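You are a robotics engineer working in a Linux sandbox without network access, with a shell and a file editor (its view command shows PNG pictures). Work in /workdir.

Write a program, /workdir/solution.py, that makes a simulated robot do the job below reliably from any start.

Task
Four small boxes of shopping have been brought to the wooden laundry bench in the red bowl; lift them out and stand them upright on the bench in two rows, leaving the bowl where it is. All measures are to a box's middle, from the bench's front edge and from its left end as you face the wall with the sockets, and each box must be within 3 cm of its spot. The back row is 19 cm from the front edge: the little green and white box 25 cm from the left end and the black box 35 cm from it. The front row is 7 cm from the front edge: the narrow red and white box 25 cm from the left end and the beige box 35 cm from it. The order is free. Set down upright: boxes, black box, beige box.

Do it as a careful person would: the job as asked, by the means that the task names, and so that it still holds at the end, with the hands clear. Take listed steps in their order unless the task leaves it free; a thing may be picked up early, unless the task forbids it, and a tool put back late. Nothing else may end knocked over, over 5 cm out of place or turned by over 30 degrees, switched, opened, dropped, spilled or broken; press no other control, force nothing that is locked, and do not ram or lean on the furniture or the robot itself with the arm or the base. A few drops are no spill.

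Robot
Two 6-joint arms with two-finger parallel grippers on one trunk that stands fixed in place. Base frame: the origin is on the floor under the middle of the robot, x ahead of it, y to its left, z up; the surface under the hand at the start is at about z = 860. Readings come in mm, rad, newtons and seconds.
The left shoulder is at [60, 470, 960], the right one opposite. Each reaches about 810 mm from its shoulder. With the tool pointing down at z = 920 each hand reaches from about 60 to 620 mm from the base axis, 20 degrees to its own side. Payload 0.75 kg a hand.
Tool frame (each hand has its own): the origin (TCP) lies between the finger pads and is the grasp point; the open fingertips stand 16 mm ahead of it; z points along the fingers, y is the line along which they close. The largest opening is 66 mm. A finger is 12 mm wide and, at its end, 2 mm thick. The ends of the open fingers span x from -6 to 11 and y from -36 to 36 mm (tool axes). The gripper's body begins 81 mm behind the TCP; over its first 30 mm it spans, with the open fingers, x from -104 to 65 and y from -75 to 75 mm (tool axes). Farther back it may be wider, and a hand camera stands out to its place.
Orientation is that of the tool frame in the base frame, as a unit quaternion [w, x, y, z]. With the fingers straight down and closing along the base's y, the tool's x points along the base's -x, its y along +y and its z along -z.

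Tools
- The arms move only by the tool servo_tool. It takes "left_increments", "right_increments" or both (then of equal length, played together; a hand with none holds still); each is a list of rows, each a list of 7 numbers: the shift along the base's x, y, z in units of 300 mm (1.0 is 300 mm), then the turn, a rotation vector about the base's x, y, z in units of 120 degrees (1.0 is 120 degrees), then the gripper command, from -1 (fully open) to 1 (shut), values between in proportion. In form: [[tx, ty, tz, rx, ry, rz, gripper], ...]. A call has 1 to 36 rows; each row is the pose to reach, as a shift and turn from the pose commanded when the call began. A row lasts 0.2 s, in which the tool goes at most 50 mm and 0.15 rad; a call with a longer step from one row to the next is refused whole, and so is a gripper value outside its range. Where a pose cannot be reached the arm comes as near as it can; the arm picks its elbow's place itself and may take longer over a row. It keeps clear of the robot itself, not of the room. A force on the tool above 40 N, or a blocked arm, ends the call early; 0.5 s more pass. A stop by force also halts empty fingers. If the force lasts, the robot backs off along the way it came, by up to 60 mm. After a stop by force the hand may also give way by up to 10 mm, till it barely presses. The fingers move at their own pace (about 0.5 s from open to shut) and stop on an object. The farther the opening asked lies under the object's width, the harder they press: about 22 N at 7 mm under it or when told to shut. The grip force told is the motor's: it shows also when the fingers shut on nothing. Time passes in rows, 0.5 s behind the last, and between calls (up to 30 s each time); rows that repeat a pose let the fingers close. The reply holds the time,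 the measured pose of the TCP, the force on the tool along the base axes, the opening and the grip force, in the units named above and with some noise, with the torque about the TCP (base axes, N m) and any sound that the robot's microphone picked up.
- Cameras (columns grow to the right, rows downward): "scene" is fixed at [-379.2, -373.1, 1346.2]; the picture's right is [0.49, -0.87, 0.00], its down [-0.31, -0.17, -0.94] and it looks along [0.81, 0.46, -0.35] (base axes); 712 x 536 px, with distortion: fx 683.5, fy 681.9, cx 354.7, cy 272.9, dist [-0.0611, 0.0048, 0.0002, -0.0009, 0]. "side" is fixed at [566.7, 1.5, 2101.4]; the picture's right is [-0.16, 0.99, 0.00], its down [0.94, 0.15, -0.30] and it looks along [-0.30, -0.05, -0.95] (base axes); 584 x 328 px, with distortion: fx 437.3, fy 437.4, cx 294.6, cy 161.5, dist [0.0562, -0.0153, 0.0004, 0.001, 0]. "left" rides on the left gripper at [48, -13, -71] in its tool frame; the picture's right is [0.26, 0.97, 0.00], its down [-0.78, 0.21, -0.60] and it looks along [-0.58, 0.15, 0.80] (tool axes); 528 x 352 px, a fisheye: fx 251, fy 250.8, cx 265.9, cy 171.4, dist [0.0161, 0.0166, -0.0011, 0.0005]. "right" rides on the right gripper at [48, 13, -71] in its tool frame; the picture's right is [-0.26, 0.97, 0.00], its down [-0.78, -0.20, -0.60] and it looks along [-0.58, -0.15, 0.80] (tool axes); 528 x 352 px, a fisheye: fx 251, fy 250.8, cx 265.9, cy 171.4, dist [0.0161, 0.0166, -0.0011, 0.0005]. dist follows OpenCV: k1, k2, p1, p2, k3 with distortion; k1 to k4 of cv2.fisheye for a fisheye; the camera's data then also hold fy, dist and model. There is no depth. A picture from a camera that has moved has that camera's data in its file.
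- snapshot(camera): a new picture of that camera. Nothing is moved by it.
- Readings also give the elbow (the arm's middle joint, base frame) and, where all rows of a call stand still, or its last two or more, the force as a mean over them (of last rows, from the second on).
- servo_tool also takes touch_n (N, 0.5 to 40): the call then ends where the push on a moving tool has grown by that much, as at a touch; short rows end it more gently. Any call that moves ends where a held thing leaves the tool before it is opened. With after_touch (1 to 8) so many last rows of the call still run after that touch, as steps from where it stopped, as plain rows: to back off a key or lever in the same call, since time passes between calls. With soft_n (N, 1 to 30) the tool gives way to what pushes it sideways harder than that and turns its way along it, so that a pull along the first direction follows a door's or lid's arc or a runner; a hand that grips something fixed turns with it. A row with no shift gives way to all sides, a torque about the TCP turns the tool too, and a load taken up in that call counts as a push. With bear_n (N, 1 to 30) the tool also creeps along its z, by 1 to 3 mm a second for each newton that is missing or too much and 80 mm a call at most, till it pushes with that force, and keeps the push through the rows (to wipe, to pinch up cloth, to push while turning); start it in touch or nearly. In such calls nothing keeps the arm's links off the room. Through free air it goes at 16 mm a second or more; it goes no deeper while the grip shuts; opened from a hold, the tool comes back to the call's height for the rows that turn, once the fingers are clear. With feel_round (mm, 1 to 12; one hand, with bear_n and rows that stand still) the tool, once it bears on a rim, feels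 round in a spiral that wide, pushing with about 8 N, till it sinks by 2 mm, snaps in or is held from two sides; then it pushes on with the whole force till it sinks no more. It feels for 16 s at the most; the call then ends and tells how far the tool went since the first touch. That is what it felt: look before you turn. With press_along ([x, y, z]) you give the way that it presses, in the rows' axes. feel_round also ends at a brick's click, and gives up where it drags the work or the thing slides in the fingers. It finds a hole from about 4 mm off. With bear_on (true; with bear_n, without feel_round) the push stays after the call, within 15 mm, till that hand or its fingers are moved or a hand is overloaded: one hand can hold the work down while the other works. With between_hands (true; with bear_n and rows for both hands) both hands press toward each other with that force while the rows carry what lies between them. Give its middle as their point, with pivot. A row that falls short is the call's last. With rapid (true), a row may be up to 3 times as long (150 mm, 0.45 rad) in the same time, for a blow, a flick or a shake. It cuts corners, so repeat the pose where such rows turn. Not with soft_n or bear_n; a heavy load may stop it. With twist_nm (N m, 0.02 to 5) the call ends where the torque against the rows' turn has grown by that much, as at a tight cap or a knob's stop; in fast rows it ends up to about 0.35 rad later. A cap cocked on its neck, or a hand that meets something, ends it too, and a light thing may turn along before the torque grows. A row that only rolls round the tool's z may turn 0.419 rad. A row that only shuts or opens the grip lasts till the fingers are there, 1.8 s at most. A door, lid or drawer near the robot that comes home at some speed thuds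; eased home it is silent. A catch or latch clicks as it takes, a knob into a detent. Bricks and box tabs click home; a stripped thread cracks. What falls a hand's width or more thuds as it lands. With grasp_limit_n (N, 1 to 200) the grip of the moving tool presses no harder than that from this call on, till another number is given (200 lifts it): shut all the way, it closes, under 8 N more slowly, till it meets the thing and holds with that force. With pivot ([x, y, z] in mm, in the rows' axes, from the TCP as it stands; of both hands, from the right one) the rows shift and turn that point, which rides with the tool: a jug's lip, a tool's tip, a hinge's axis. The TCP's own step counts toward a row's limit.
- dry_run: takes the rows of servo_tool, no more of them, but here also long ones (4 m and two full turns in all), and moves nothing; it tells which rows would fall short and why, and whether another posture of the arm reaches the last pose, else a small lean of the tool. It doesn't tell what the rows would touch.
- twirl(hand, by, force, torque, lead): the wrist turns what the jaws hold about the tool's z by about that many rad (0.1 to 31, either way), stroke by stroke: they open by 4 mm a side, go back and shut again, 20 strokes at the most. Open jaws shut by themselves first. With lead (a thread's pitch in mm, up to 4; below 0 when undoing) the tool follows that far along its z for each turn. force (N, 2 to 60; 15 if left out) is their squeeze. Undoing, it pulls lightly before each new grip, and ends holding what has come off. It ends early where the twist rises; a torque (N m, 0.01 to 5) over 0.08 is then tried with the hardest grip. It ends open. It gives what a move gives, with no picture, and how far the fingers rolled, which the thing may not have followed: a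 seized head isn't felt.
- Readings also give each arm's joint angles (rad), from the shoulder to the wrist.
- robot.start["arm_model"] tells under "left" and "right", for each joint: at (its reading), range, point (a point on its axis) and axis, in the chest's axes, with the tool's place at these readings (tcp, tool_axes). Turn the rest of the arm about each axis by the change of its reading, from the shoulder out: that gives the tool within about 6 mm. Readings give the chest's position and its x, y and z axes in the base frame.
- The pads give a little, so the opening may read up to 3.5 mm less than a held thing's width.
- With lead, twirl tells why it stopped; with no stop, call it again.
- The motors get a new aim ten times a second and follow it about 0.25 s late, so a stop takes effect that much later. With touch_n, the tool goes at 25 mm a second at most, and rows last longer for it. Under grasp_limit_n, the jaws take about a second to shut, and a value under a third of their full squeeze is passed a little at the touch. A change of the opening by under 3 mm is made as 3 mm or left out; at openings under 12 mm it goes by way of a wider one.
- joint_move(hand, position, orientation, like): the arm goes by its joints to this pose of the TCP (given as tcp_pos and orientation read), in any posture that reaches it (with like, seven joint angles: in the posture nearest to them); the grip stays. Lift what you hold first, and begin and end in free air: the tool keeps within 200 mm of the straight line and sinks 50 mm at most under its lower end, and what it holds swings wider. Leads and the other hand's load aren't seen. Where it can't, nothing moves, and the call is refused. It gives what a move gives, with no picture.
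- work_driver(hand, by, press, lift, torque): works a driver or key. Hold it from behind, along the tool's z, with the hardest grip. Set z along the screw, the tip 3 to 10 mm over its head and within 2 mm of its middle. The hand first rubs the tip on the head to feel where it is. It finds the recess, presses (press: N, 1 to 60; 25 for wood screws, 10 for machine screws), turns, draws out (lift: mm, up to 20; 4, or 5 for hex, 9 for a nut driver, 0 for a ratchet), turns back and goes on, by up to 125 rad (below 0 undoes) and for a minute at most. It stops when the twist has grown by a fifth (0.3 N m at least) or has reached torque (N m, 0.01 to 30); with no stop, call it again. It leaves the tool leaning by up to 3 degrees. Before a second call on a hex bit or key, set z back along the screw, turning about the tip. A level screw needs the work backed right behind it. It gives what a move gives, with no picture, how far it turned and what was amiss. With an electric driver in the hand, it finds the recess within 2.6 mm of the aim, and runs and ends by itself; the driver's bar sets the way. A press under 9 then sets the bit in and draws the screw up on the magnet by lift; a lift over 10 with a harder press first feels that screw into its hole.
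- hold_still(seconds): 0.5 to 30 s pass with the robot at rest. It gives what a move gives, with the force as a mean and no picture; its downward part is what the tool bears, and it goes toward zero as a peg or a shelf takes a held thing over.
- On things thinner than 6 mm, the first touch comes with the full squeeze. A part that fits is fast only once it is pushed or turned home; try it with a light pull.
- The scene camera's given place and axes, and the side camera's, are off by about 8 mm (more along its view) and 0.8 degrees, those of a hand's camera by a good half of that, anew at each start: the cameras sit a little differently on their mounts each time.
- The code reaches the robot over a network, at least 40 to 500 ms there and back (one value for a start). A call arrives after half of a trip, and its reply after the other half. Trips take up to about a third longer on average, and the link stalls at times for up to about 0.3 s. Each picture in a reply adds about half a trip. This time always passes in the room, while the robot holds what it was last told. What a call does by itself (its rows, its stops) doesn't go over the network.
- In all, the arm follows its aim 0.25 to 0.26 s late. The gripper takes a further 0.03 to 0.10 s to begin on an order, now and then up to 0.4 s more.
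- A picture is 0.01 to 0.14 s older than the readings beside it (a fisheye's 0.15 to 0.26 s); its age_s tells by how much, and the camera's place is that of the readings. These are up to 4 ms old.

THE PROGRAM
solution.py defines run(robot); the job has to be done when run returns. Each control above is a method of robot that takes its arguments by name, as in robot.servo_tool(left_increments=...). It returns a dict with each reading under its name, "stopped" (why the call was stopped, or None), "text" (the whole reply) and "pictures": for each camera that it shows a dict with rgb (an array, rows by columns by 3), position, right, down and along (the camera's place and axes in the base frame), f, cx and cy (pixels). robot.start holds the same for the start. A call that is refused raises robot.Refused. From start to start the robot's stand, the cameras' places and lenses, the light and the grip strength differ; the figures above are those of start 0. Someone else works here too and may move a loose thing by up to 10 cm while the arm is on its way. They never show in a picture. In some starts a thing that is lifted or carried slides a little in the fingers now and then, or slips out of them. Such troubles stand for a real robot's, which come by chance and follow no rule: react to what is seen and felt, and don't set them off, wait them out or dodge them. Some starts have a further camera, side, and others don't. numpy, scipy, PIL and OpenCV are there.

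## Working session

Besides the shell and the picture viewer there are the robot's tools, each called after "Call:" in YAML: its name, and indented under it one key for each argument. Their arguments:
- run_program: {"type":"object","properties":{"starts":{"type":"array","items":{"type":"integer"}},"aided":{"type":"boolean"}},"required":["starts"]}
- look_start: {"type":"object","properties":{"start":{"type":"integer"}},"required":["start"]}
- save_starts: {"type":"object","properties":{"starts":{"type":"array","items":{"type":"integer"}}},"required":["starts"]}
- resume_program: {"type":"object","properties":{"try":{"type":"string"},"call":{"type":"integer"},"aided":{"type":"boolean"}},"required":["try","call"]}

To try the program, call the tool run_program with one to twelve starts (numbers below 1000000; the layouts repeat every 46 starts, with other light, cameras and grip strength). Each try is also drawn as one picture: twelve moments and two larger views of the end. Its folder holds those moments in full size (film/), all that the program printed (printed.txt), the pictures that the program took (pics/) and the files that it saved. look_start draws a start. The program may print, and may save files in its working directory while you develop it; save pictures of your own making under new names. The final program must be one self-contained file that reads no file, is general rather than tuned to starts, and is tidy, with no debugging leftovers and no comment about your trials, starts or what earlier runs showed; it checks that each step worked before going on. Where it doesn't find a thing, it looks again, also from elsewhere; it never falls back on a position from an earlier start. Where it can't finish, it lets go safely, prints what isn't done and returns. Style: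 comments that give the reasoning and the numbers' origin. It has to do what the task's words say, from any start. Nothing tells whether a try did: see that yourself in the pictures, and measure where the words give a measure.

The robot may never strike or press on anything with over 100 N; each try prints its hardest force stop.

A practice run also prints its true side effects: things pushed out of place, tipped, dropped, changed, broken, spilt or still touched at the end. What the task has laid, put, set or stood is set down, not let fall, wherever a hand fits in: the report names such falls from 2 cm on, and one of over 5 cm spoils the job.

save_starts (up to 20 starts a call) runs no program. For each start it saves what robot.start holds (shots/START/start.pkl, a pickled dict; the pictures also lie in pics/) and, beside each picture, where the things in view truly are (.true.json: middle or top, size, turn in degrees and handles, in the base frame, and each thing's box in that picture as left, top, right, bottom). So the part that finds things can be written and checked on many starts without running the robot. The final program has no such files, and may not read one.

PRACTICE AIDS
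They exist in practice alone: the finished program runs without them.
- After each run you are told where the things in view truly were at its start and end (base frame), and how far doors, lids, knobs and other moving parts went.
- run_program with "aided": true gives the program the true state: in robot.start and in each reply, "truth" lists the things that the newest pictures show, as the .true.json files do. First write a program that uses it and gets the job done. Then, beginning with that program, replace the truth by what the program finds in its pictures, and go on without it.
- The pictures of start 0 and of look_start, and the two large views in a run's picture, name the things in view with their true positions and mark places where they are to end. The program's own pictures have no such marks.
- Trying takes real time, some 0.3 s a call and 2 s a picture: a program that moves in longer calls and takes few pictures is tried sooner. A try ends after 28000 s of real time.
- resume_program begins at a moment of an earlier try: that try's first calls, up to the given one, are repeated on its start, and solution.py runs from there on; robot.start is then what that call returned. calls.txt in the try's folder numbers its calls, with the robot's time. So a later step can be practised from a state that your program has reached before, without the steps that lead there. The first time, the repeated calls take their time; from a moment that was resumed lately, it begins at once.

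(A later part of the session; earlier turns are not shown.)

```bash
cd /workdir; cat src/a_head.py src/b_picture.py src/c_world.py
```

```text
"""Lift four boxes out of the red bowl and stand them in two rows on the bench.

Neither arm reaches both the bowl and all four spots, so a box goes straight to
its spot where one arm can do that with room to spare, and otherwise by way of a
place on the bench that both arms reach.  Everything is located with the hand
cameras, by fitting the outlines of the boxes, the bowl and the bench to the
pictures; the same fits tell how far each hand truly is from where it is read.
Lengths are in mm; a pose or frame is a 4 x 4 matrix, in the base frame unless said.
"""
import contextlib
import itertools

import cv2
import numpy as np
from scipy.optimize import least_squares
from scipy.spatial.transform import Rotation

# ---------------------------------------------------------------- the job

# Each box's measured size (through its two labelled faces, across them, height) and
# its spot as the task gives it (from the bench's front edge, from its left end).
# Tall boxes come first, since a short one is hard to reach beside them.
SIZES = {"black": (50, 70, 100), "red": (50, 50, 120),
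         "green": (25, 50, 70), "beige": (30, 70, 100)}
SPOTS = {"black": (190, 350), "red": (70, 250),
         "green": (190, 250), "beige": (70, 350)}

BENCH_Z = 860.0          # the surface under the hands, from the robot's description
BENCH_FREE = 285.0       # oddments lie on the bench from this far behind its edge
BOWL_FLOOR_Z = BENCH_Z + 4.0
RIM_Z = BENCH_Z + 150.0
# The bowl (360 x 320 x 150) is a rectangle with these half sides, grown outward
# by the first number of each pair at the height given by the second.
BOWL_CORE = np.array([95.0, 75.0])
BOWL_WALL = np.array([[45, BENCH_Z + 2], [69, RIM_Z - 3], [82, RIM_Z - 4], [82, RIM_Z - 14]])
RIM_OUT, RIM_ROLL = 77.0, 8.0    # the rolled rim: its middle's offset and its radius

OPEN = 66.0              # the gripper's largest opening


# ---------------------------------------------------------------- geometry

def turn(vector):
    """The matrix of a rotation vector, or of each of a stack."""
    flat = np.reshape(vector, (-1, 3))
    return Rotation.from_rotvec(flat).as_matrix().reshape(np.shape(vector) + (3,))


def turn_of(matrix):
    return Rotation.from_matrix(matrix).as_rotvec()


def pose(place=(0, 0, 0), axes=np.eye(3)):
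    """One pose, or a stack of them where place or axes are stacks."""
    place, axes = np.asarray(place, float), np.asarray(axes, float)
    result = np.zeros(np.broadcast_shapes(place.shape[:-1], axes.shape[:-2]) + (4, 4))
    result[..., :3, :3], result[..., :3, 3], result[..., 3, 3] = axes, place, 1
    return result


def yawed(angle):
    return turn(np.multiply.outer(angle, [0, 0, 1.0]))


def inverse(frame):
    return np.linalg.inv(frame)


def carry(frames, points):
    """Points given in a frame (or in each of a stack of frames), in the base frame."""
    return points @ np.swapaxes(frames[..., :3, :3], -1, -2) + frames[..., None, :3, 3]


def displaced(frame, twist):
    """The frame shifted and turned about its origin by a twist (six numbers, base axes)."""
    return pose(frame[..., :3, 3] + twist[..., :3], turn(twist[..., 3:]) @ frame[..., :3, :3])


def twist_to(target, frame):
    """The twist that displaces frame to target."""
    spin = turn_of(target[..., :3, :3] @ np.swapaxes(frame[..., :3, :3], -1, -2))
    return np.concatenate([target[..., :3, 3] - frame[..., :3, 3], spin], axis=-1)


def apart(one, other, lever=0.0):
    """The distance between poses; a turn counts as the way that a lever's end goes."""
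    if lever:
        return np.linalg.norm(twist_to(one, other) * np.repeat([1, lever], 3), axis=-1)
    return np.linalg.norm(one[..., :3, 3] - other[..., :3, 3], axis=-1)


def raised(frame, height):
    return pose(np.multiply.outer(height, [0, 0, 1])) @ frame


def backed(tool, distance):
    """The tool drawn back along its fingers."""
    return tool @ pose((0, 0, -distance))


def hand_axes(yaw, lean):
    """Fingers down and closing along y, leant toward the camera's side, then yawed."""
    return yawed(yaw) @ turn([0, -lean, 0]) @ np.diag([-1.0, 1, -1])


def squared(frame, direction):
    """The frame turned about its origin, the shortest way, till an axis lies along direction."""
    parts = np.asarray(direction) @ frame[:3, :3]
    axis = np.argmax(np.abs(parts))
    spin = Rotation.align_vectors(direction, frame[:3, axis] * np.sign(parts[axis]))[0]
    return pose(frame[:3, 3], spin.as_matrix() @ frame[:3, :3])


def between(frames, step=12.0, step_turn=0.07):
    """Closely spaced poses along straight lines from each frame to the next."""
    path = [frames[0][None]]
    for a, b in zip(frames, frames[1:]):
        twist = twist_to(b, a)
        count = int(max(apart(a, b) / step, np.linalg.norm(twist[3:]) / step_turn)) + 1
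        path.append(displaced(a, np.arange(1, count + 1)[:, None] / count * twist))
    return np.concatenate(path)


def grid(*ranges):
    """All combinations of the ranges' values, one to a row."""
    return np.stack(np.meshgrid(*ranges, indexing="ij"), axis=-1).reshape(-1, len(ranges))


def rounded_distance(points, half):
    """Signed distance of points from a centred rectangle or cuboid."""
    over = np.abs(points) - half
    return np.linalg.norm(np.maximum(over, 0), axis=-1) + np.minimum(over.max(axis=-1), 0)


# ---------------------------------------------------------------- pictures

class Outline:
    """Sample points on a thing's edges, with the edges' directions, in its own frame.

    An edge is its two ends, and optionally two normals: it shows only to an eye on the
    outer side of one of them.  With a hue (weights of log red, green and blue) the edges
    run anticlockwise and count only where that hue is stronger inside than outside.
    """

    def __init__(self, edges, spacing, hue=None):
        points, tangents, faces, number = [], [], [], []
        for k, (a, b, *normals) in enumerate(edges):
            a, b = np.asarray(a, float), np.asarray(b, float)
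            length = np.linalg.norm(b - a)
            count = max(round(length / spacing), 1)
            points += [a + (b - a) * (i + 0.5) / count for i in range(count)]
            tangents += [(b - a) / length] * count
            faces += [normals or np.zeros((2, 3))] * count
            number += [k] * count
        self.points, self.tangents = np.array(points), np.array(tangents)
        self.faces, self.edge, self.hue = np.array(faces, float), np.array(number), hue

    def facing(self, frames):
        """How fully each point shows, from 0 to 1; frames are in the camera's frame.

        Edges seen end-on and faces seen edge-on count little, or their points would
        all gather on one line of the picture.
        """
        sight = inverse(frames)[..., None, :3, 3] - self.points
        sight /= np.linalg.norm(sight, axis=-1, keepdims=True)
        turned = np.einsum("...ni,nki->...nk", sight, self.faces).max(axis=-1)
        return np.clip(turned / 0.15, 0, 1) * np.linalg.norm(np.cross(sight, self.tangents), axis=-1)


def sample(image, pixels):
    """The image's values at pixels (..., 2), interpolated; zero outside it."""
    flat = pixels.reshape(-1, 2).astype(np.float32)
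    block = np.resize(flat, (len(flat) // 1024 + 1, 1024, 2))     # remap takes no long rows
    values = cv2.remap(image, block, None, cv2.INTER_LINEAR).reshape(-1, *image.shape[2:])
    return values[:len(flat)].reshape(pixels.shape[:-1] + image.shape[2:])


class Picture:
    """A hand camera's picture, prepared for fitting outlines to it."""

    def __init__(self, data):
        self.focal = np.array([data["f"], data["fy"]])
        self.centre = np.array([data["cx"], data["cy"]])
        self.bend = np.r_[data["dist"][::-1], 1]
        self.read_pose = pose(data["position"], Rotation.from_matrix(
            np.c_[data["right"], data["down"], data["along"]]).as_matrix())
        # In logarithms a step in colour counts alike in light and in shade; the added
        # 20 keeps the grain of the darkest parts from counting as edges.
        self.log = np.log(cv2.GaussianBlur(data["rgb"].astype(np.float32), (0, 0), 0.7) + 20)
        self.gradients = {}
        # The part that shows the room; the fisheye's image circle cuts off the corners.
        self.free = np.zeros(self.log.shape[:2], np.float32)
        cv2.circle(self.free, tuple(self.centre.astype(int)), int(0.52 * self.log.shape[1]), 1, -1)
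        self.free[[0, 1, -2, -1]] = self.free[:, [0, 1, -2, -1]] = 0

    def project(self, points):
        """Pixels of points given in the camera's frame (OpenCV's fisheye model)."""
        off_axis = np.maximum(np.hypot(points[..., 0], points[..., 1]), 1e-6)
        angle = np.minimum(np.arctan2(off_axis, points[..., 2]), 1.6)
        scale = angle * np.polyval(self.bend, angle ** 2) / off_axis
        return self.centre + self.focal * points[..., :2] * scale[..., None]

    def trace(self, frames, outline):
        """The outline's pixels and the unit normals of its edges there."""
        pixels = self.project(carry(frames, outline.points))
        step = self.project(carry(frames, outline.points + outline.tangents)) - pixels
        length = np.linalg.norm(step, axis=-1, keepdims=True)
        return pixels, step[..., ::-1] * [1, -1] / np.maximum(length, 1e-6)

    def strength(self, pixels, normals, blur, hue):
        """From 0 to 1: how plainly an edge with that normal runs through each pixel."""
        if blur not in self.gradients:
            # Scaled so that the slope at a blurred step equals the step's height.
            smooth = cv2.GaussianBlur(self.log, (0, 0), blur) * 2.5 * (blur + 0.5)
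            self.gradients[blur] = np.gradient(smooth, axis=(1, 0))
        dx, dy = (sample(slope, pixels) for slope in self.gradients[blur])
        nx, ny = normals[..., :1].astype(np.float32), normals[..., 1:].astype(np.float32)
        across, along = dx * nx + dy * ny, dy * nx - dx * ny
        if hue is None:
            across, along = np.linalg.norm(across, axis=-1), np.linalg.norm(along, axis=-1)
        else:
            across, along = across @ hue, np.abs(along @ hue)
        # What changes along the edge as well is print or grain, and is taken off.
        step = np.maximum(across - 1.5 * along, 0)
        return step / (step + 0.2)           # a step by a fifth counts half

    def edge_offsets(self, pixels, normals, outline, span):
        """For each pixel, how far along its normal the nearest plain edge lies, and how plain."""
        shifts = np.arange(-span, span + 0.1, 0.25)
        probes = pixels[:, None] + shifts[:, None] * normals[:, None]
        profile = self.strength(probes, normals[:, None], 0.7, outline.hue)
        # Neighbours on one edge are pooled, which leaves long straight edges standing.
        index = np.arange(len(pixels))
        pool = (outline.edge[:, None] == outline.edge) & (np.abs(index[:, None] - index) <= 1)
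        profile = pool @ profile / pool.sum(axis=1, keepdims=True)
        best = np.argmax(profile, axis=1)
        return shifts[best], profile[index, best] * (np.abs(shifts[best]) < span)

    def likeness(self, points, colours):
        """What share of the points (in the camera's frame) has one of the colours; 0.5 if none shows.

        A colour is three ranges: of log red/green, log green/blue and log brightness.
        """
        pixels = self.project(points)
        red, green, blue = np.moveaxis(sample(self.log, pixels), -1, 0)
        values = np.stack([red - green, green - blue, np.maximum(red, green)], axis=-1)[..., None, :]
        low, high = np.moveaxis(colours, -1, 0)
        beyond = np.maximum(low - values, values - high) / [0.12, 0.12, 0.3]
        liked, free = np.clip(1 - beyond, 0, 1).prod(axis=-1).max(axis=-1), sample(self.free, pixels)
        return ((free * liked).sum(axis=-1) + 0.5) / (free.sum(axis=-1) + 1)


CHANCE = 0.25            # about the edge strength that a misplaced outline gathers


def support(picture, outline, frames, shown, blur, par=CHANCE):
    """How well the shown points of an outline lie on edges, for each frame."""
    pixels, normals = picture.trace(frames, outline)
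    gain = picture.strength(pixels, normals, blur, outline.hue) - par
    return (shown * sample(picture.free, pixels) * gain).sum(axis=-1)


class Overlay:
    """An outline laid over a picture; shown tells how fully each of its points shows.

    frames_at maps deviations, each with a standard spread of one, to the outline's frame
    in the camera's frame.
    """

    def __init__(self, picture, outline, shown, frames_at):
        self.picture, self.outline, self.shown, self.frames_at = picture, outline, shown, frames_at

    def support(self, deviations, blur):
        return support(self.picture, self.outline, self.frames_at(deviations), self.shown, blur)

    def snap(self, deviations, span):
        """Pair the points with the edges that lie within span pixels of them."""
        self.pixels, self.normals = self.picture.trace(self.frames_at(deviations), self.outline)
        self.offsets, plain = self.picture.edge_offsets(self.pixels, self.normals, self.outline, span)
        self.used = self.shown * (sample(self.picture.free, self.pixels) > 0.99)
        # Each is taken as good to only 2 px: neighbours share the errors of shape and lens.
        self.weights = self.used * plain * (plain > CHANCE) / 2

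    def misses(self, deviations):
        pixels = self.picture.project(carry(self.frames_at(deviations), self.outline.points))
        miss = ((pixels - self.pixels) * self.normals).sum(axis=1) - self.offsets
        return self.weights * miss / (1 + miss ** 2) ** 0.25


class Fit:
    """The so many deviations at which the overlays lie best on their pictures' edges."""

    def __init__(self, count, *overlays):
        # First by trials drawn round the best so far, ever closer, as the pictures sharpen.
        draw = np.random.default_rng(0)
        best, cover = np.zeros(count), 1.5 * np.eye(count)
        for blur in (5, 5, 3, 3, 2, 2, 1):
            trials = draw.multivariate_normal(best, cover, 200)
            trials[0] = best
            merit = sum(overlay.support(trials, blur) for overlay in overlays)
            ranked = trials[np.argsort(0.25 * np.square(trials).sum(axis=1) - merit)[:20]]
            best = ranked[0]
            cover = 0.15 * cover + 0.85 * (ranked - best).T @ (ranked - best) / len(ranked)
        # Then by least squares to the edges nearby.
        for span in (4, 2):
            for overlay in overlays:
                overlay.snap(best, span)
            result = least_squares(lambda u: np.hstack([u, *(one.misses(u) for one in overlays)]),
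                                   best, method="lm", max_nfev=60)
            best = result.x
        self.deviations, self.cover = best, inverse(result.jac.T @ result.jac)
        self.frame = overlays[0].frames_at(best)
        self.points = sum(overlay.used.sum() for overlay in overlays)
        self.quality = CHANCE + sum(one.support(best, 1) for one in overlays) / max(self.points, 3)

    def merit(self, par=CHANCE):
        return (self.quality - par) * self.points


# ---------------------------------------------------------------- the things

# Each thing's colour (see Picture.likeness), wide enough for gloss and any colour cast.
COLOURS = {"bench": ((0.05, 0.45), (0.2, 0.6), (4.2, 6)),
           "bowl": ((0.6, 1.6), (-0.05, 0.3), (3.7, 6)),
           "black": ((-0.05, 0.28), (-0.05, 0.2), (0, 4.8)),
           "red": ((0.45, 1.5), (-0.05, 0.25), (4.8, 6)),
           "green": ((-0.7, -0.08), (0.28, 1.0), (4.0, 6)),
           "beige": ((-0.03, 0.22), (0.06, 0.32), (5.0, 6)),
           "label": ((-0.08, 0.22), (-0.05, 0.25), (4.9, 6))}
# Each label's coloured band: its height over the box's middle, in parts of the box's height,
# and weights of log red, green and blue that tell it from the label's white by about 1.
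BANDS = {"black": (0.22, (0, -0.8, 0)), "red": (-0.45, (0, -0.8, 0)),
         "green": (-0.3, (-0.8, 0, 0)), "beige": (0.22, (0, 3, -3))}

# A box stands upright or on its head, or lies on a labelled face or on one of its sides.
UPRIGHT, HEADLONG = np.eye(3)[None], np.diag([1.0, -1, -1])[None]
LYING = turn(np.pi / 2 * np.array([[0, 1, 0], [1, 0, 0], [0, -1, 0], [-1, 0, 0]]))


class Thing:
    frame = None         # None while it is not known where the thing is
    doubted = False      # a picture did not show it at its frame, so it has to be found anew
    telling = 24         # so many points of its outline have to show to raise a doubt

    def __str__(self):
        return f"the {self.name}" + " box" * (self.name in SIZES)

    def wanted(self):
        return self.frame is None or self.doubted

    def colours(self, _frame):
        """Points on the thing, and the colours that they may have."""
        return self.patch, [COLOURS[self.name]]


class Bench(Thing):
    """Its frame is at the front left corner, with x toward the wall and y to the left."""
    name, telling = "bench", np.inf      # it cannot be moved
    patch = grid((20, 100, 180), (-20, -100, -180), [0])     # points that have its colour

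    def outline(self, _eye):
        # Wood is yellower and lighter than what lies round it.  From outside, the top's
        # side faces show as well, so each edge is used only from over the bench.
        # As measured, the edges show about 3 mm farther out than they are.
        inward_x, inward_y = (1, 0, 0), (0, -1, 0)
        front = [((-3, -y, 0), (-3, -y - 90, 0), inward_x, inward_x) for y in range(0, 630, 90)]
        end = [((x + 90, 2, 0), (x, 2, 0), inward_y, inward_y) for x in range(0, 360, 90)]
        return Outline(front + end, 12, hue=(2.0, 0.0, -1.3))

    def guesses(self, _world):
        """Any corner that a robot standing about square to the bench has in reach."""
        x, y, yaw = grid(range(130, 290, 10), range(150, 700, 10), np.radians(range(-12, 13, 4))).T
        return pose(np.c_[x, y, np.full(len(x), BENCH_Z)], yawed(yaw))


class Bowl(Thing):
    """Its frame is on the bench under its middle, with x along its longer side."""
    name, telling = "bowl", 36
    patch = np.array([[x, y, 135] for x, y in grid((-150, 0, 150), (-130, 0, 130)) if x or y])

    def outline(self, eye):
        """The outer contour of the rolled rim, seen from eye (in the bowl's frame)."""
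        ring, faces = [], []
        for quarter, corner in enumerate([(1, 1), (-1, 1), (-1, -1), (1, -1)]):
            for angle in np.linspace(0, np.pi / 2, 7) + quarter * np.pi / 2:
                outward = np.array([np.cos(angle), np.sin(angle), 0])
                middle = np.r_[BOWL_CORE * corner, RIM_Z - BENCH_Z - RIM_ROLL] + RIM_OUT * outward
                # The sight line grazes the roll where the roll's normal is square to it.
                sight = middle - eye
                normal = np.array([0, 0, sight @ outward]) - sight[2] * outward
                ring.append(middle + RIM_ROLL * normal / np.linalg.norm(normal))
                # From outside the wall's slope, the rim lies red on red before the wall.
                faces.append([0, 0, 0.2] - outward)
        return Outline(zip(ring, ring[1:] + ring[:1], faces, faces), 14, hue=(1.0, -1.0, 0.0))

    def guesses(self, _world):
        x, y, yaw = grid(range(250, 500, 14), range(-560, 160, 14), np.radians(range(-90, 90, 15))).T
        return pose(np.c_[x, y, np.full(len(x), BENCH_Z)], yawed(yaw))

    def offset(self, points):
        """How far outside the core rectangle the points lie."""
        return rounded_distance(carry(inverse(self.frame), points)[..., :2], BOWL_CORE)


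class Box(Thing):
    """Its frame is at its middle, with the axes in the order of its size and z to its top."""
    set_down = False     # a hand has set it where it is, rather than lost it there
    # Nine points that make a square grid when seen along any axis.
    patch = np.array([[x, y, (x + y + 1) % 3 - 1] for x, y in grid((-1, 0, 1), (-1, 0, 1))]) / 3

    def __init__(self, name):
        self.name, self.size = name, np.array(SIZES[name], float)
        edges = []
        for axis, one, two in itertools.product(range(3), (-1, 1), (-1, 1)):
            along, first, second = np.roll(np.eye(3), -axis, axis=0) * [[1], [one], [two]]
            middle, half = (first + second) * self.size / 2, along * self.size / 2
            edges.append((middle - half, middle + half, first, second))
        self.edges = Outline(edges, 7)

    def outline(self, _eye):
        return self.edges

    def colours(self, frame):
        up = frame[2, :3].round()
        labels = [COLOURS["label"]] * bool(up[0])
        return np.where(up, up / 2, self.patch) * self.size, [COLOURS[self.name], *labels]

    def guesses(self, world, attitude=UPRIGHT[0]):
        """Places on the bowl's floor and on the bench round it."""
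        x, y = grid(range(10, 340, 6), range(-900, 0, 6)).T
        places = carry(world.bench.frame, np.c_[x, y, np.full(len(x), self.height(attitude) / 2)])
        offset = world.bowl.offset(places)
        places[offset < 45, 2] += BOWL_FLOOR_Z - BENCH_Z
        places = places[(offset < 40) | (offset > 70)]
        return pose(places[:, None], yawed(np.radians(range(-90, 90, 15))) @ attitude).reshape(-1, 4, 4)

    def height(self, frames):
        """Its extent in the vertical."""
        return np.abs(frames[..., 2, :3]) @ self.size

    def upright(self):
        return self.frame[2, 2] > 0.9

    def balls(self):
        """Small spheres (x, y, z, radius) along its outline."""
        spots = grid((-1, 0, 1), (-1, 0, 1), (-1, -0.5, 0, 0.5, 1))
        spots = spots[spots[:, :2].any(axis=1)] * (self.size / 2 - 4)
        return np.c_[spots, np.full(len(spots), 5)]


class World:
    """What is known of the bench, the bowl and the boxes."""

    def __init__(self):
        self.bench, self.bowl = Bench(), Bowl()
        self.boxes = [Box(name) for name in SIZES]
        self.things = [self.bowl, self.bench, *self.boxes]

    def known_boxes(self, without=None):
        return [box for box in self.boxes if box.frame is not None and box is not without]

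    def spots(self, box):
        """The box on its spot, with the one labelled face to the front or the other."""
        back, along = SPOTS[box.name]
        return self.bench.frame @ pose((back, -along, box.size[2] / 2), yawed(np.array([0, np.pi])))

    def ground(self, points):
        """The height of what each point is over: the bowl's floor or the bench."""
        return np.where(self.bowl.offset(points) < BOWL_WALL[1, 0], BOWL_FLOOR_Z, BENCH_Z)

    def settled(self, box, frame):
        """The box at rest on its lowest face, straight under the frame."""
        rest = squared(frame, [0, 0, 1])
        rest[2, 3] = self.ground(rest[None, :3, 3])[0] + box.height(rest) / 2
        return rest

    def room(self, points, without=None, floor=True):
        """Distance from each point to the nearest thing that must not be touched."""
        flat = points.reshape(-1, 3)
        section = np.c_[self.bowl.offset(flat), flat[:, 2]]
        gaps = []
        for a, b in zip(BOWL_WALL, BOWL_WALL[1:]):
            part = np.clip((section - a) @ (b - a) / np.sum((b - a) ** 2), 0, 1)
            gaps.append(np.linalg.norm(section - a - part[:, None] * (b - a), axis=1) - 3)
        x, y, z = carry(inverse(self.bench.frame), flat).T
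        gaps.append(np.maximum(BENCH_FREE - x, z - 55))     # comb, watch, glasses: under 55 mm
        gaps.append(480 - x)                                # the appliances at the wall
        gaps.append(np.maximum(-x, 210 - 0.4 * x - y))      # the door beyond the left end
        if floor:
            gaps.append(flat[:, 2] - BOWL_FLOOR_Z)
        for box in self.known_boxes(without):
            gaps.append(rounded_distance(carry(inverse(box.frame), flat), box.size / 2))
        return np.min(gaps, axis=0).reshape(points.shape[:-1])

    def box_room(self, box, frames):
        """The box's own clearance at each of the frames."""
        balls = box.balls()
        return (self.room(carry(frames, balls[:, :3]), box, floor=False) - balls[:, 3]).min(axis=-1)

    def in_sight(self, eye, points, without):
        """Which points neither the bowl's wall nor a box hides from eye."""
        seen = np.ones(points.shape[:-1], bool)
        rays = eye - points
        if self.bowl.frame is not None and without is not self.bowl:
            # From the point up to the rim's height, a free ray stays on one side of the wall.
            climb = np.clip((RIM_Z - points[..., 2]) / np.maximum(rays[..., 2], 1), 0, 1)
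            probes = points + np.multiply.outer([0, 0.35, 0.7, 1], climb[..., None] * rays)
            wall = np.interp(probes[..., 2], BOWL_WALL[:2, 1], BOWL_WALL[:2, 0])
            side = self.bowl.offset(probes) - wall
            seen &= (side.max(axis=0) < 0) | ((side.min(axis=0) > 0) & (side[-1] > 20))
        for box in self.known_boxes(without):
            start = carry(inverse(box.frame), points)
            along = rays @ box.frame[:3, :3] + 1e-9
            hits = np.array([(sign * (box.size / 2 + 2) - start) / along for sign in (-1, 1)])
            entry, leave = hits.min(axis=0).max(axis=-1), hits.max(axis=0).min(axis=-1)
            seen &= (entry > leave) | (leave < 0) | (entry > 1)
        return seen
```

```bash
cd /workdir; cat src/d_arm.py src/e_plan.py
```

```text
# ---------------------------------------------------------------- the arms' build

SPARE_REACH = 20.0       # so far short of straight, the elbow still has 30 degrees of bend


class Linkage:
    """An arm's kinematics and bulk, from robot.start["arm_model"]."""

    def __init__(self, side, start):
        model = start["arm_model"][side]
        self.side = side
        self.limits = np.array(model["range"])
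        self.shoulder, elbow, wrist = np.add(model["point"], start["chest position"])[[1, 3, 5]]
        self.upper = np.linalg.norm(elbow - self.shoulder)
        self.fore = np.linalg.norm(wrist - elbow)
        self.hand = np.linalg.norm(np.add(model["tcp"], start["chest position"]) - wrist)
        self.reach = self.upper + self.fore - SPARE_REACH

    def stretch(self, tools):
        """The vector from the shoulder to the wrist."""
        return tools[..., :3, 3] - self.hand * tools[..., :3, 2] - self.shoulder

    def leant_in(self, tools, spare=SPARE_REACH):
        """The poses, with the wrist swung toward the shoulder as far as the reach demands."""
        line, fingers = tools[..., :3, 3] - self.shoulder, tools[..., :3, 2]
        length = np.linalg.norm(line, axis=-1)
        reach = self.upper + self.fore - spare
        allowed = (length ** 2 + self.hand ** 2 - reach ** 2) / (2 * length * self.hand)
        angle = np.arccos((fingers * line).sum(axis=-1) / length)
        excess = np.maximum(angle - np.arccos(np.clip(allowed, -1, 1)), 0)
        spin = np.cross(fingers, line) * (excess / length / np.sin(angle))[..., None]
        return pose(tools[..., :3, 3], turn(spin) @ tools[..., :3, :3])

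    def posture(self, tools):
        """Wrist and elbow places (elbow up), and the wrist's three joint angles."""
        stretch = self.stretch(tools)
        length = np.linalg.norm(stretch, axis=-1)
        heading = np.arctan2(stretch[:, 1], stretch[:, 0])
        opening = (self.upper ** 2 + length ** 2 - self.fore ** 2) / (2 * self.upper * length)
        rise = np.arcsin(stretch[:, 2] / length) + np.arccos(np.clip(opening, -1, 1))
        elbow = self.upper * np.c_[np.cos(rise) * np.cos(heading),
                                   np.cos(rise) * np.sin(heading), np.sin(rise)]
        along = stretch - elbow
        along /= np.linalg.norm(along, axis=1, keepdims=True)
        across = np.c_[-np.sin(heading), np.cos(heading), 0 * heading]
        local = np.stack([np.cross(across, along), across, along], axis=1) @ tools[:, :3, :3]
        joints = np.c_[np.arctan2(local[:, 1, 2], local[:, 0, 2]),
                       np.arccos(np.clip(local[:, 2, 2], -1, 1)),
                       np.arctan2(local[:, 2, 1], -local[:, 2, 0])]
        return stretch + self.shoulder, elbow + self.shoulder, joints

    def joint_twists(self, tool):
        """The tool's twist for a radian of each joint, one to a column."""
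        wrist, elbow, _ = (part[0] for part in self.posture(tool[None]))
        across, along = np.cross([0, 0, 1], wrist - self.shoulder), wrist - elbow
        axes = np.array([[0, 0, 1], across, across, along, np.cross(along, tool[:3, 2]), tool[:3, 2]])
        axes /= np.linalg.norm(axes, axis=1, keepdims=True)
        points = np.array([self.shoulder, self.shoulder, elbow, wrist, wrist, wrist])
        return np.c_[np.cross(axes, tool[:3, 3] - points), axes].T

    def reaches(self, tools):
        """Whether each pose is in reach, with the wrist away from its stops and from straight."""
        length = np.linalg.norm(self.stretch(tools), axis=-1)
        roll, pitch, spin = self.posture(tools)[2].T
        return ((length < self.reach + 0.1) & (length > 230) & (np.abs(roll) < 1.5)
                & (pitch > 0.45) & (pitch < self.limits[5, 1] - 0.1)
                & (np.abs(spin) < self.limits[6, 1] - 0.25))

    def body_balls(self):
        """Spheres (x, y, z, radius; tool frame) that fill the gripper's body.

        They span what the robot's description gives: the rail, 150 mm long and 81 mm
        behind the TCP, the camera out to x = 65 and the block opposite it to x = -104.
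        """
        rail = [[x, y, -97, 17] for y, xs in ((0, (-24, 16)), (30, (-20, 14)), (60, (-10, 8)))
                for x in xs]
        mirrored = np.array(rail + [[-85, 8, -114, 23]])
        camera = [50, 13 if self.side == "right" else -13, -75, 15]
        middle = [camera, [-50, 0, -122, 18], [0, 0, -130, 30], [0, 0, -165, 34], [0, 0, -200, 45]]
        return np.unique(np.vstack([mirrored, mirrored * [1, -1, 1, 1], middle]), axis=0)

    def room(self, world, tools, opening, box=None):
        """The clearance of the arm at each pose; the fingers may be at the given box."""
        body, fingers = self.body_balls(), finger_balls(opening)
        wrist, elbow, _ = self.posture(tools)
        # The forearm is about 70 mm thick; the upper arm stands over the robot's own table.
        part = np.array([0.2, 0.4, 0.6, 0.8, 1.0])[:, None]
        links = wrist[:, None] + part * (elbow - wrist)[:, None]
        tips = carry(tools, fingers[:, :3])
        # Heights are known best, and a fingertip that brushes the bench does no harm.
        over_ground = 3 * (tips[..., 2] - fingers[:, 3] - world.ground(tools[:, None, :3, 3]))
        return np.min([(world.room(carry(tools, body[:, :3])) - body[:, 3]).min(axis=1),
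                       (world.room(tips, box, floor=False) - fingers[:, 3]).min(axis=1),
                       over_ground.min(axis=1),
                       (world.room(links) - 36).min(axis=1)], axis=0)


# Corners of a finger (tool frame; y counts outward from the pad's face), triangulated
# from the hand cameras: the two of the tip, the inner one of the root, the outer edge's end.
TIP_NEAR, TIP_FAR = np.array([7.6, 0.2, 16.8]), np.array([-1.5, 0, 15.6])
ROOT, OUTER = np.array([-26, 6.6, -52]), np.array([19.2, 28, -42])
KNUCKLE = [[25, 4, -40], [26, 27, -40], [19, 6, -75], [19, 30, -75], [-22, 10, -72], [-22, 30, -72]]


def on_fingers(points, opening):
    """The given points of a finger, on the one finger and on the other."""
    return [(np.asarray(points) + [0, opening / 2, 0]) * [1, sign, 1] for sign in (1, -1)]


def finger_balls(opening):
    """Spheres that fill the fingers, which widen from the tip to 50 x 25 mm at the root."""
    centres = [[3, 0, 10], [2, 3, -5], [-5, 7, -22], [7, 9, -22], [-12, 14, -45], [12, 15, -42],
               [-8, 17, -64], [6, 17, -64]]
    return np.c_[np.vstack(on_fingers(centres, opening)), [6, 9, 9, 10, 13, 14, 15, 15] * 2]


def finger_outline(opening):
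    lines = [[TIP_NEAR, TIP_FAR], [TIP_FAR, TIP_FAR + 0.8 * (ROOT - TIP_FAR)],
             [TIP_NEAR + [0, 1, 0], TIP_NEAR + 0.6 * (OUTER - TIP_NEAR)]]
    return Outline(np.concatenate(on_fingers(lines, opening)), 2.5)


def mask_fingers(picture, tool, opening):
    """Strike the fingers from the picture's free part; tool is in the camera's frame."""
    blade, root = [TIP_NEAR, TIP_FAR, ROOT, OUTER, [19, 5, -42]], [ROOT, *KNUCKLE]
    covered = np.zeros(picture.free.shape, np.uint8)
    part = np.linspace(0, 1, 6)[:, None]
    for corners in on_fingers(blade, opening) + on_fingers(root, opening):
        # Straight edges bend in a fisheye, so each is followed point by point.
        points = np.vstack([a + part * (b - a) for a, b in itertools.combinations(corners, 2)])
        pixels = picture.project(carry(tool, points)).round().astype(np.int32)
        cv2.fillConvexPoly(covered, cv2.convexHull(pixels), 1)
    picture.free[cv2.dilate(covered, np.ones((7, 7))) > 0] = 0


# ---------------------------------------------------------------- planning

AMPLE_ROOM = 22.0        # more clearance than this is no better: the arm's errors are smaller
LEAST_ROOM = 6.0         # no move is made with less
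TRAVEL_Z = RIM_Z + 55    # the TCP's height for an empty hand, well over the rim
SAG = 20.0               # how much lower than planned a box may hang from an outstretched arm
BACK_OFF = 75.0          # a hand comes and goes along its fingers over this length


def holds_for(box, frame):
    """Places for the TCP in a box that rests at frame: (place in the box's frame, penalty)."""
    up, height = frame[2, :3], box.height(frame)
    if abs(up[2]) > 0.7:
        # The pads stay above the box's middle, so that it hangs straight; deep grips hold best.
        return [((0, 0, np.sign(up[2]) * (box.size[2] / 2 - depth)), max(35 - depth, 0) ** 2 / 40)
                for depth in np.array([0.15, 0.26, 0.37]) * box.size[2]]
    # A lying box is best taken toward its top end, with the fingertips clear of the ground.
    return [(up * max(0.08 * height, 20 - height / 2) + [0, 0, part * box.size[2]], penalty)
            for part, penalty in ((0.2, 0), (0, 3), (-0.25, 5), (0.35, 5))]


def grips_for(box, frame):
    """Ways to pinch a box that rests at frame: (tool in the box's frame, opening, penalty)."""
    # To give a box a quarter turn, the hand leans one way to take it and the other to leave it.
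    leans = range(-15, 45, 5) if frame[2, 2] > 0.9 else range(-60, 65, 10)
    for axis, sign in itertools.product((0, 1), (1, -1)):
        closing = sign * frame[:3, axis]
        if box.size[axis] > OPEN - 12 or abs(closing[2]) > 0.6:
            continue
        for lean, (place, penalty) in itertools.product(leans, holds_for(box, frame)):
            axes = hand_axes(np.arctan2(-closing[0], closing[1]), np.radians(lean))
            axes = Rotation.align_vectors(closing, axes[:, 1])[0].as_matrix() @ axes
            # A slight lean shows the camera two faces; a narrow side leaves the fingers more play.
            penalty += (lean - 15) ** 2 * 0.005 + (box.size[axis] - box.size[0]) * 0.12
            yield pose(place, frame[:3, :3].T @ axes), min(OPEN, box.size[axis] + 26), penalty


def way_out(linkage, tools):
    """For each pose at a box, the path of the open hand from it up to the travelling height."""
    clear = backed(tools, BACK_OFF)
    rise = np.maximum(TRAVEL_Z - clear[..., 2, 3], 0)
    path = [backed(tools, distance) for distance in np.linspace(0, BACK_OFF, 4)]
    path += [raised(clear, part * rise) for part in (0.2, 0.4, 0.6, 0.8, 1)]
    return linkage.leant_in(np.array(path))


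@contextlib.contextmanager
def supposing(box, frame):
    """For a while, take the box to be at this frame, or nowhere."""
    kept, box.frame = box.frame, frame
    try:
        yield
    finally:
        box.frame = kept


def way_across(world, linkage, box, grip, start, place):
    """The lowest clear path that carries a box from start to place, and its clearance."""
    best = None, -np.inf
    for lift in (45, 80, 115, 145, 170, 195):
        level = BENCH_Z + lift + max(box.height(start), box.height(place)) / 2
        frames = between([start, raised(start, max(level - start[2, 3], 0)),
                          raised(place, level - place[2, 3]), place])
        tools = linkage.leant_in(frames @ grip)
        if not linkage.reaches(tools).all():
            continue
        frames = tools @ inverse(grip)
        load = np.minimum(world.box_room(box, frames), world.box_room(box, raised(frames, -SAG)))
        # A box may start out close to a neighbour or the bowl's wall; while it goes
        # straight up it only has to come no closer.
        rising = np.linalg.norm(frames[:, :2, 3] - start[:2, 3], axis=1) < 3
        load[rising & (load > min(load[0], 2) - 3)] = AMPLE_ROOM
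        with supposing(box, None):
            room = min(load.min(), linkage.room(world, tools, box.size[0]).min())
        if room > best[1] + 1:
            best = tools, room
        if room >= AMPLE_ROOM:
            break
    return best


def coming_room(world, linkage, box, tools, opening):
    """The clearance of an open hand that comes to each pose at a box; -inf if too little."""
    # A nearly straight arm is less sure of its place: count that as lost room.
    room = 10 + (linkage.reach - np.linalg.norm(linkage.stretch(tools), axis=1)) / 2
    room = np.minimum(room, AMPLE_ROOM) * linkage.reaches(tools) * (tools[:, 2, 2] < -0.4)
    fit = np.flatnonzero(room >= LEAST_ROOM)
    for poses in way_out(linkage, tools[fit]) if len(fit) else ():
        still = room[fit] >= LEAST_ROOM
        if still.any():
            found = linkage.room(world, poses[still], opening, box) * linkage.reaches(poses[still])
            room[fit[still]] = np.minimum(room[fit[still]], found)
    return np.where(room >= LEAST_ROOM, room, -np.inf)


def merits(world, linkage, box, start, places):
    """The grips that fit at start, and the merit of each for going to each of the places."""
    grips, table = [], []
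    spin = np.linalg.norm(twist_to(places, start)[:, 3:], axis=1)
    for grip, opening, penalty in grips_for(box, start):
        with supposing(box, start):
            taking = coming_room(world, linkage, box, start[None] @ grip, opening)[0]
        if np.isfinite(taking):
            with supposing(box, None):
                setting = coming_room(world, linkage, box, places @ grip, opening)
            grips.append((grip, opening, penalty))
            flatness = 25 * (1 + (places @ grip)[:, 2, 2]) ** 2      # a flat hand sags the most
            table.append(np.minimum(taking, setting) - penalty - spin - flatness)
    return grips, np.reshape(table, (len(grips), len(places)))


class Transfer:
    """One arm takes a box by one grip (the tool's pose in the box's frame) and sets it down.

    Its merit is its clearance, less penalties that count a poor grip as so many mm of it.
    """

    def __init__(self, linkage, grip, opening, penalty, place, merit=0.0):
        self.linkage, self.grip, self.opening, self.penalty = linkage, grip, opening, penalty
        self.place, self.merit = place, merit

    def room(self, world, box):
        """The least clearance in coming, carrying and going."""
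        linkage = self.linkage
        rooms = [AMPLE_ROOM, way_across(world, linkage, box, self.grip, box.frame, self.place)[1]]
        for frame in (box.frame, self.place):
            path = way_out(linkage, frame @ self.grip)
            with supposing(box, frame):
                rooms += list(linkage.room(world, path, self.opening, box) * linkage.reaches(path))
        return min(rooms)


class Tipping(Transfer):
    """Rolls up a box that lies on a labelled face, and is too wide there for the fingers.

    Pressed just inside an upper edge and drawn outward, a box turns over the edge below.
    Friction holds it so for the first 30 degrees; a brisk push down then flips it past its balance.
    """
    HOVER = 8.0          # the grip is a pose so far over the one that presses

    def __init__(self, linkage, box, outward, lean):
        up, thickness = np.array([np.sign(box.frame[2, 0]), 0, 0]), box.size[0]
        edge = (outward - up) * box.size / 2
        self.rolls = pose(edge, turn(np.outer(np.radians([0, 30, 60, 90]), np.cross(up, outward))))
        self.rolls = self.rolls @ pose(-edge)
        # Both fingertips stand across the edge, and bear on their inner corners once the box
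        # has begun to turn.  The hand leans a little outward, out of the rising box's way.
        x, y, _ = box.frame[:3, :3] @ -outward
        axes = box.frame[:3, :3].T @ hand_axes(np.arctan2(y, x), np.radians(lean))
        pressed = (outward + up) * box.size / 2 - outward * thickness / 7
        grip = pose(pressed + self.HOVER * up - axes @ TIP_FAR, axes)
        # The hand's two moves, in the box's frame.
        self.draw, self.push = outward * thickness / 2, outward * thickness / 5 - up * (thickness - 8)
        # On its head a box has yet to be turned twice, and the flip onto an end is the less sure.
        penalty = 3 * abs(outward[2]) + 6 * max(outward[2], 0) + abs(lean - 15) / 2
        super().__init__(linkage, grip, 30, penalty, box.frame @ self.rolls[-1])

    def room(self, world, box):
        frames = box.frame @ self.rolls
        load = world.box_room(box, frames)
        back, left, _ = carry(inverse(world.bench.frame), frames[-1:, :3, 3])[0]
        if load.min() < min(load[0], 2) - 3 or min(back, -left) < 20:
            return -np.inf           # it would meet something, or come to the bench's brink
        tools = box.frame @ pose([np.zeros(3), self.draw, self.draw + self.push]) @ self.grip
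        rooms = []
        for frame, tool in zip(frames[[0, 1, 3]], tools):
            with supposing(box, frame):
                rooms.append(coming_room(world, self.linkage, box, tool[None], self.opening)[0])
        return min(rooms)


def best_transfer(world, linkages, box, places, onward=None):
    """The best transfer to one of the places, if any; onward is the merit of going on from each."""
    if onward is not None:
        places, onward = places[np.isfinite(onward)], onward[np.isfinite(onward)]
    best, bar = None, -np.inf
    for linkage in linkages if len(places) else ():
        grips, table = merits(world, linkage, box, box.frame, places)
        if onward is not None:
            table = 0.8 * np.minimum(table, onward) + 0.2 * np.maximum(table, onward)
        # The table knows only a transfer's two ends: follow up its best entries in full.
        tried = []
        for row, column in zip(*np.unravel_index(np.argsort(-table, axis=None), table.shape)):
            transfer = Transfer(linkage, *grips[row], places[column], table[row, column])
            if transfer.merit <= bar or len(tried) >= 10:
                break
            if len(places) > 2 and sum(apart(transfer.place, other) < 20 for other in tried) >= 2:
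                continue
            tried.append(transfer.place)
            room = transfer.room(world, box)
            transfer.merit = min(transfer.merit, room - transfer.penalty)
            if room < LEAST_ROOM or transfer.merit <= bar:
                continue
            if onward is not None and box.upright():
                with supposing(box, transfer.place):
                    second = best_transfer(world, linkages, box, world.spots(box))
                transfer.merit = min(transfer.merit, second.merit + 2 if second else -np.inf)
            if transfer.merit > bar:
                best, bar = transfer, transfer.merit + 0.5
    return best


def free_places(world, linkages, box, attitudes, step):
    """Free places on the bench that the arms may reach, every so many mm and degrees."""
    x, y, yaw = grid(range(45, 240, step), range(-800, -45, step), range(-180, 180, step)).T
    frames = pose(np.c_[x, y, 0 * x], yawed(np.radians(yaw)) @ attitudes[:, None]).reshape(-1, 4, 4)
    margins = frames[:, :2, 3] * [1, -1] - np.abs(frames[:, :2, :3]) @ box.size / 2
    frames = frames[margins.min(axis=1) > 10]        # from the front edge and the left end
    places = raised(world.bench.frame @ frames, box.height(frames) / 2)
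    for linkage in linkages:
        span = np.linalg.norm(places[:, :2, 3] - linkage.shoulder[:2], axis=1)
        places = places[span < linkage.reach + linkage.hand / 2]
    places = places[world.bowl.offset(places[:, :3, 3]) > 100]
    return places[world.box_room(box, places) > AMPLE_ROOM]


def plan_standing(world, linkages, box, places):
    """The best transfer that stands the box at one of the places, to go on from there."""
    # A transfer fits as well backward, so the second one is rated from the spot.
    onward = np.vstack([merits(world, linkage, box, spot, places)[1]
                        for linkage in linkages for spot in world.spots(box)])
    # A fallen box is worth standing up even while its spot is not free.
    onward = onward.max(axis=0, initial=-np.inf if box.upright() else 0)
    return best_transfer(world, linkages, box, places, onward)


def plan_laying(world, linkages, box, attitudes):
    """The best transfer that leaves a fallen box where a hand has the room to turn it over."""
    places, onward = [], []
    for attitude in attitudes:
        places.append(free_places(world, linkages[:1], box, attitude[None], 30))
        # That hand leans by 40 or 50 degrees over the end that is up, or is to come up.
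        end = -1 if attitude[2, 2] < -0.9 else 1
        rooms = [coming_room(world, linkages[0], box, places[-1] @ grip, opening)
                 for grip, opening, _ in grips_for(box, pose(axes=attitude))
                 if -0.8 < end * grip[2, 2] < -0.6 and end * grip[2, 3] > 1]
        onward.append(np.max([np.full(len(places[-1]), -np.inf), *rooms], axis=0))
    return best_transfer(world, linkages, box, np.concatenate(places), np.concatenate(onward))


def plan_tipping(world, linkages, box):
    """The best way to roll a flat box onto one of its narrow faces, if any."""
    tippings = []
    for linkage, axis, sign, lean in itertools.product(linkages, np.eye(3)[1:], (1, -1), (5, 10, 15)):
        tipping = Tipping(linkage, box, sign * axis, lean)
        tipping.merit = tipping.room(world, box) - tipping.penalty
        tippings += [tipping] * bool(np.isfinite(tipping.merit))
    return max(tippings, key=lambda tipping: tipping.merit, default=None)


def plan(world, linkages, box):
    """The next transfer for a box; None if there is no safe one."""
    if not any(grips_for(box, box.frame)):
        return plan_tipping(world, linkages, box)
    best = best_transfer(world, linkages, box, world.spots(box))
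    if box.upright():
        # It may be handed from arm to arm.
        detours = [(plan_standing, free_places(world, linkages, box, UPRIGHT, 15))]
    else:
        # The bench is bare only on the left arm's side.
        detours = [(plan_standing, free_places(world, linkages[:1], box, UPRIGHT, 30)),
                   (plan_laying, LYING)] + [(plan_laying, HEADLONG)] * bool(box.frame[2, 2] < -0.7)
    for planner, options in detours:
        if not best or best.merit < (8 if box.upright() else -8):
            other = planner(world, linkages, box, options)
            # A further grip is worth its own risk only for clearly more merit.
            if other and (not best or other.merit > best.merit + 4):
                best = other
    return best


def plan_clearing(world, linkages, hemmed):
    """A box that is in the way of another, and a transfer that sets it aside at the left end."""
    def aside(frames):
        return (inverse(world.bench.frame) @ frames)[..., 1, 3] > -150

    others = [box for box in world.known_boxes(hemmed) if box.upright() and not aside(box.frame)
              and world.ground(box.frame[None, :3, 3])[0] == BENCH_Z]
    with contextlib.ExitStack() as stack:
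        for box in others:
            stack.enter_context(supposing(box, None))
        if not others or not plan(world, linkages, hemmed):
            return None
    for box in sorted(others, key=lambda box: apart(box.frame, hemmed.frame)):
        places = free_places(world, linkages[:1], box, UPRIGHT, 30)
        places = places[aside(places) & (apart(places, hemmed.frame) > 120)]
        if transfer := best_transfer(world, linkages, box, places):
            return box, transfer
    return None


def next_move(world, linkages, waiting):
    """One of the waiting boxes, or one in its way, and a safe transfer for it."""
    # Fallen boxes need the most room, so they come first.
    for box in sorted(waiting, key=Box.upright):
        if transfer := plan(world, linkages, box):
            return box, transfer
        if move := plan_clearing(world, linkages, box):
            world.boxes.sort(key=lambda other: other is move[0])     # it goes back last
            return move
    return None


def plan_landing(world, linkage, box, grip, start, place):
    """Where to set down a box that has swung in the fingers: at place, near it, or lying."""
    places = np.concatenate([place[None], free_places(world, [linkage], box, UPRIGHT, 15),
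                             free_places(world, [linkage], box, LYING, 30)])
    costs = np.sqrt(apart(places, place, 60)) + 5 * (1 - places[:, 2, 2])
    table = coming_room(world, linkage, box, places @ grip, OPEN) - costs
    rated = ((way_across(world, linkage, box, grip, start, places[k])[1], k)
             for k in np.argsort(-table)[:20] if np.isfinite(table[k]))
    return next((places[k] for room, k in rated if room >= LEAST_ROOM), place)
```

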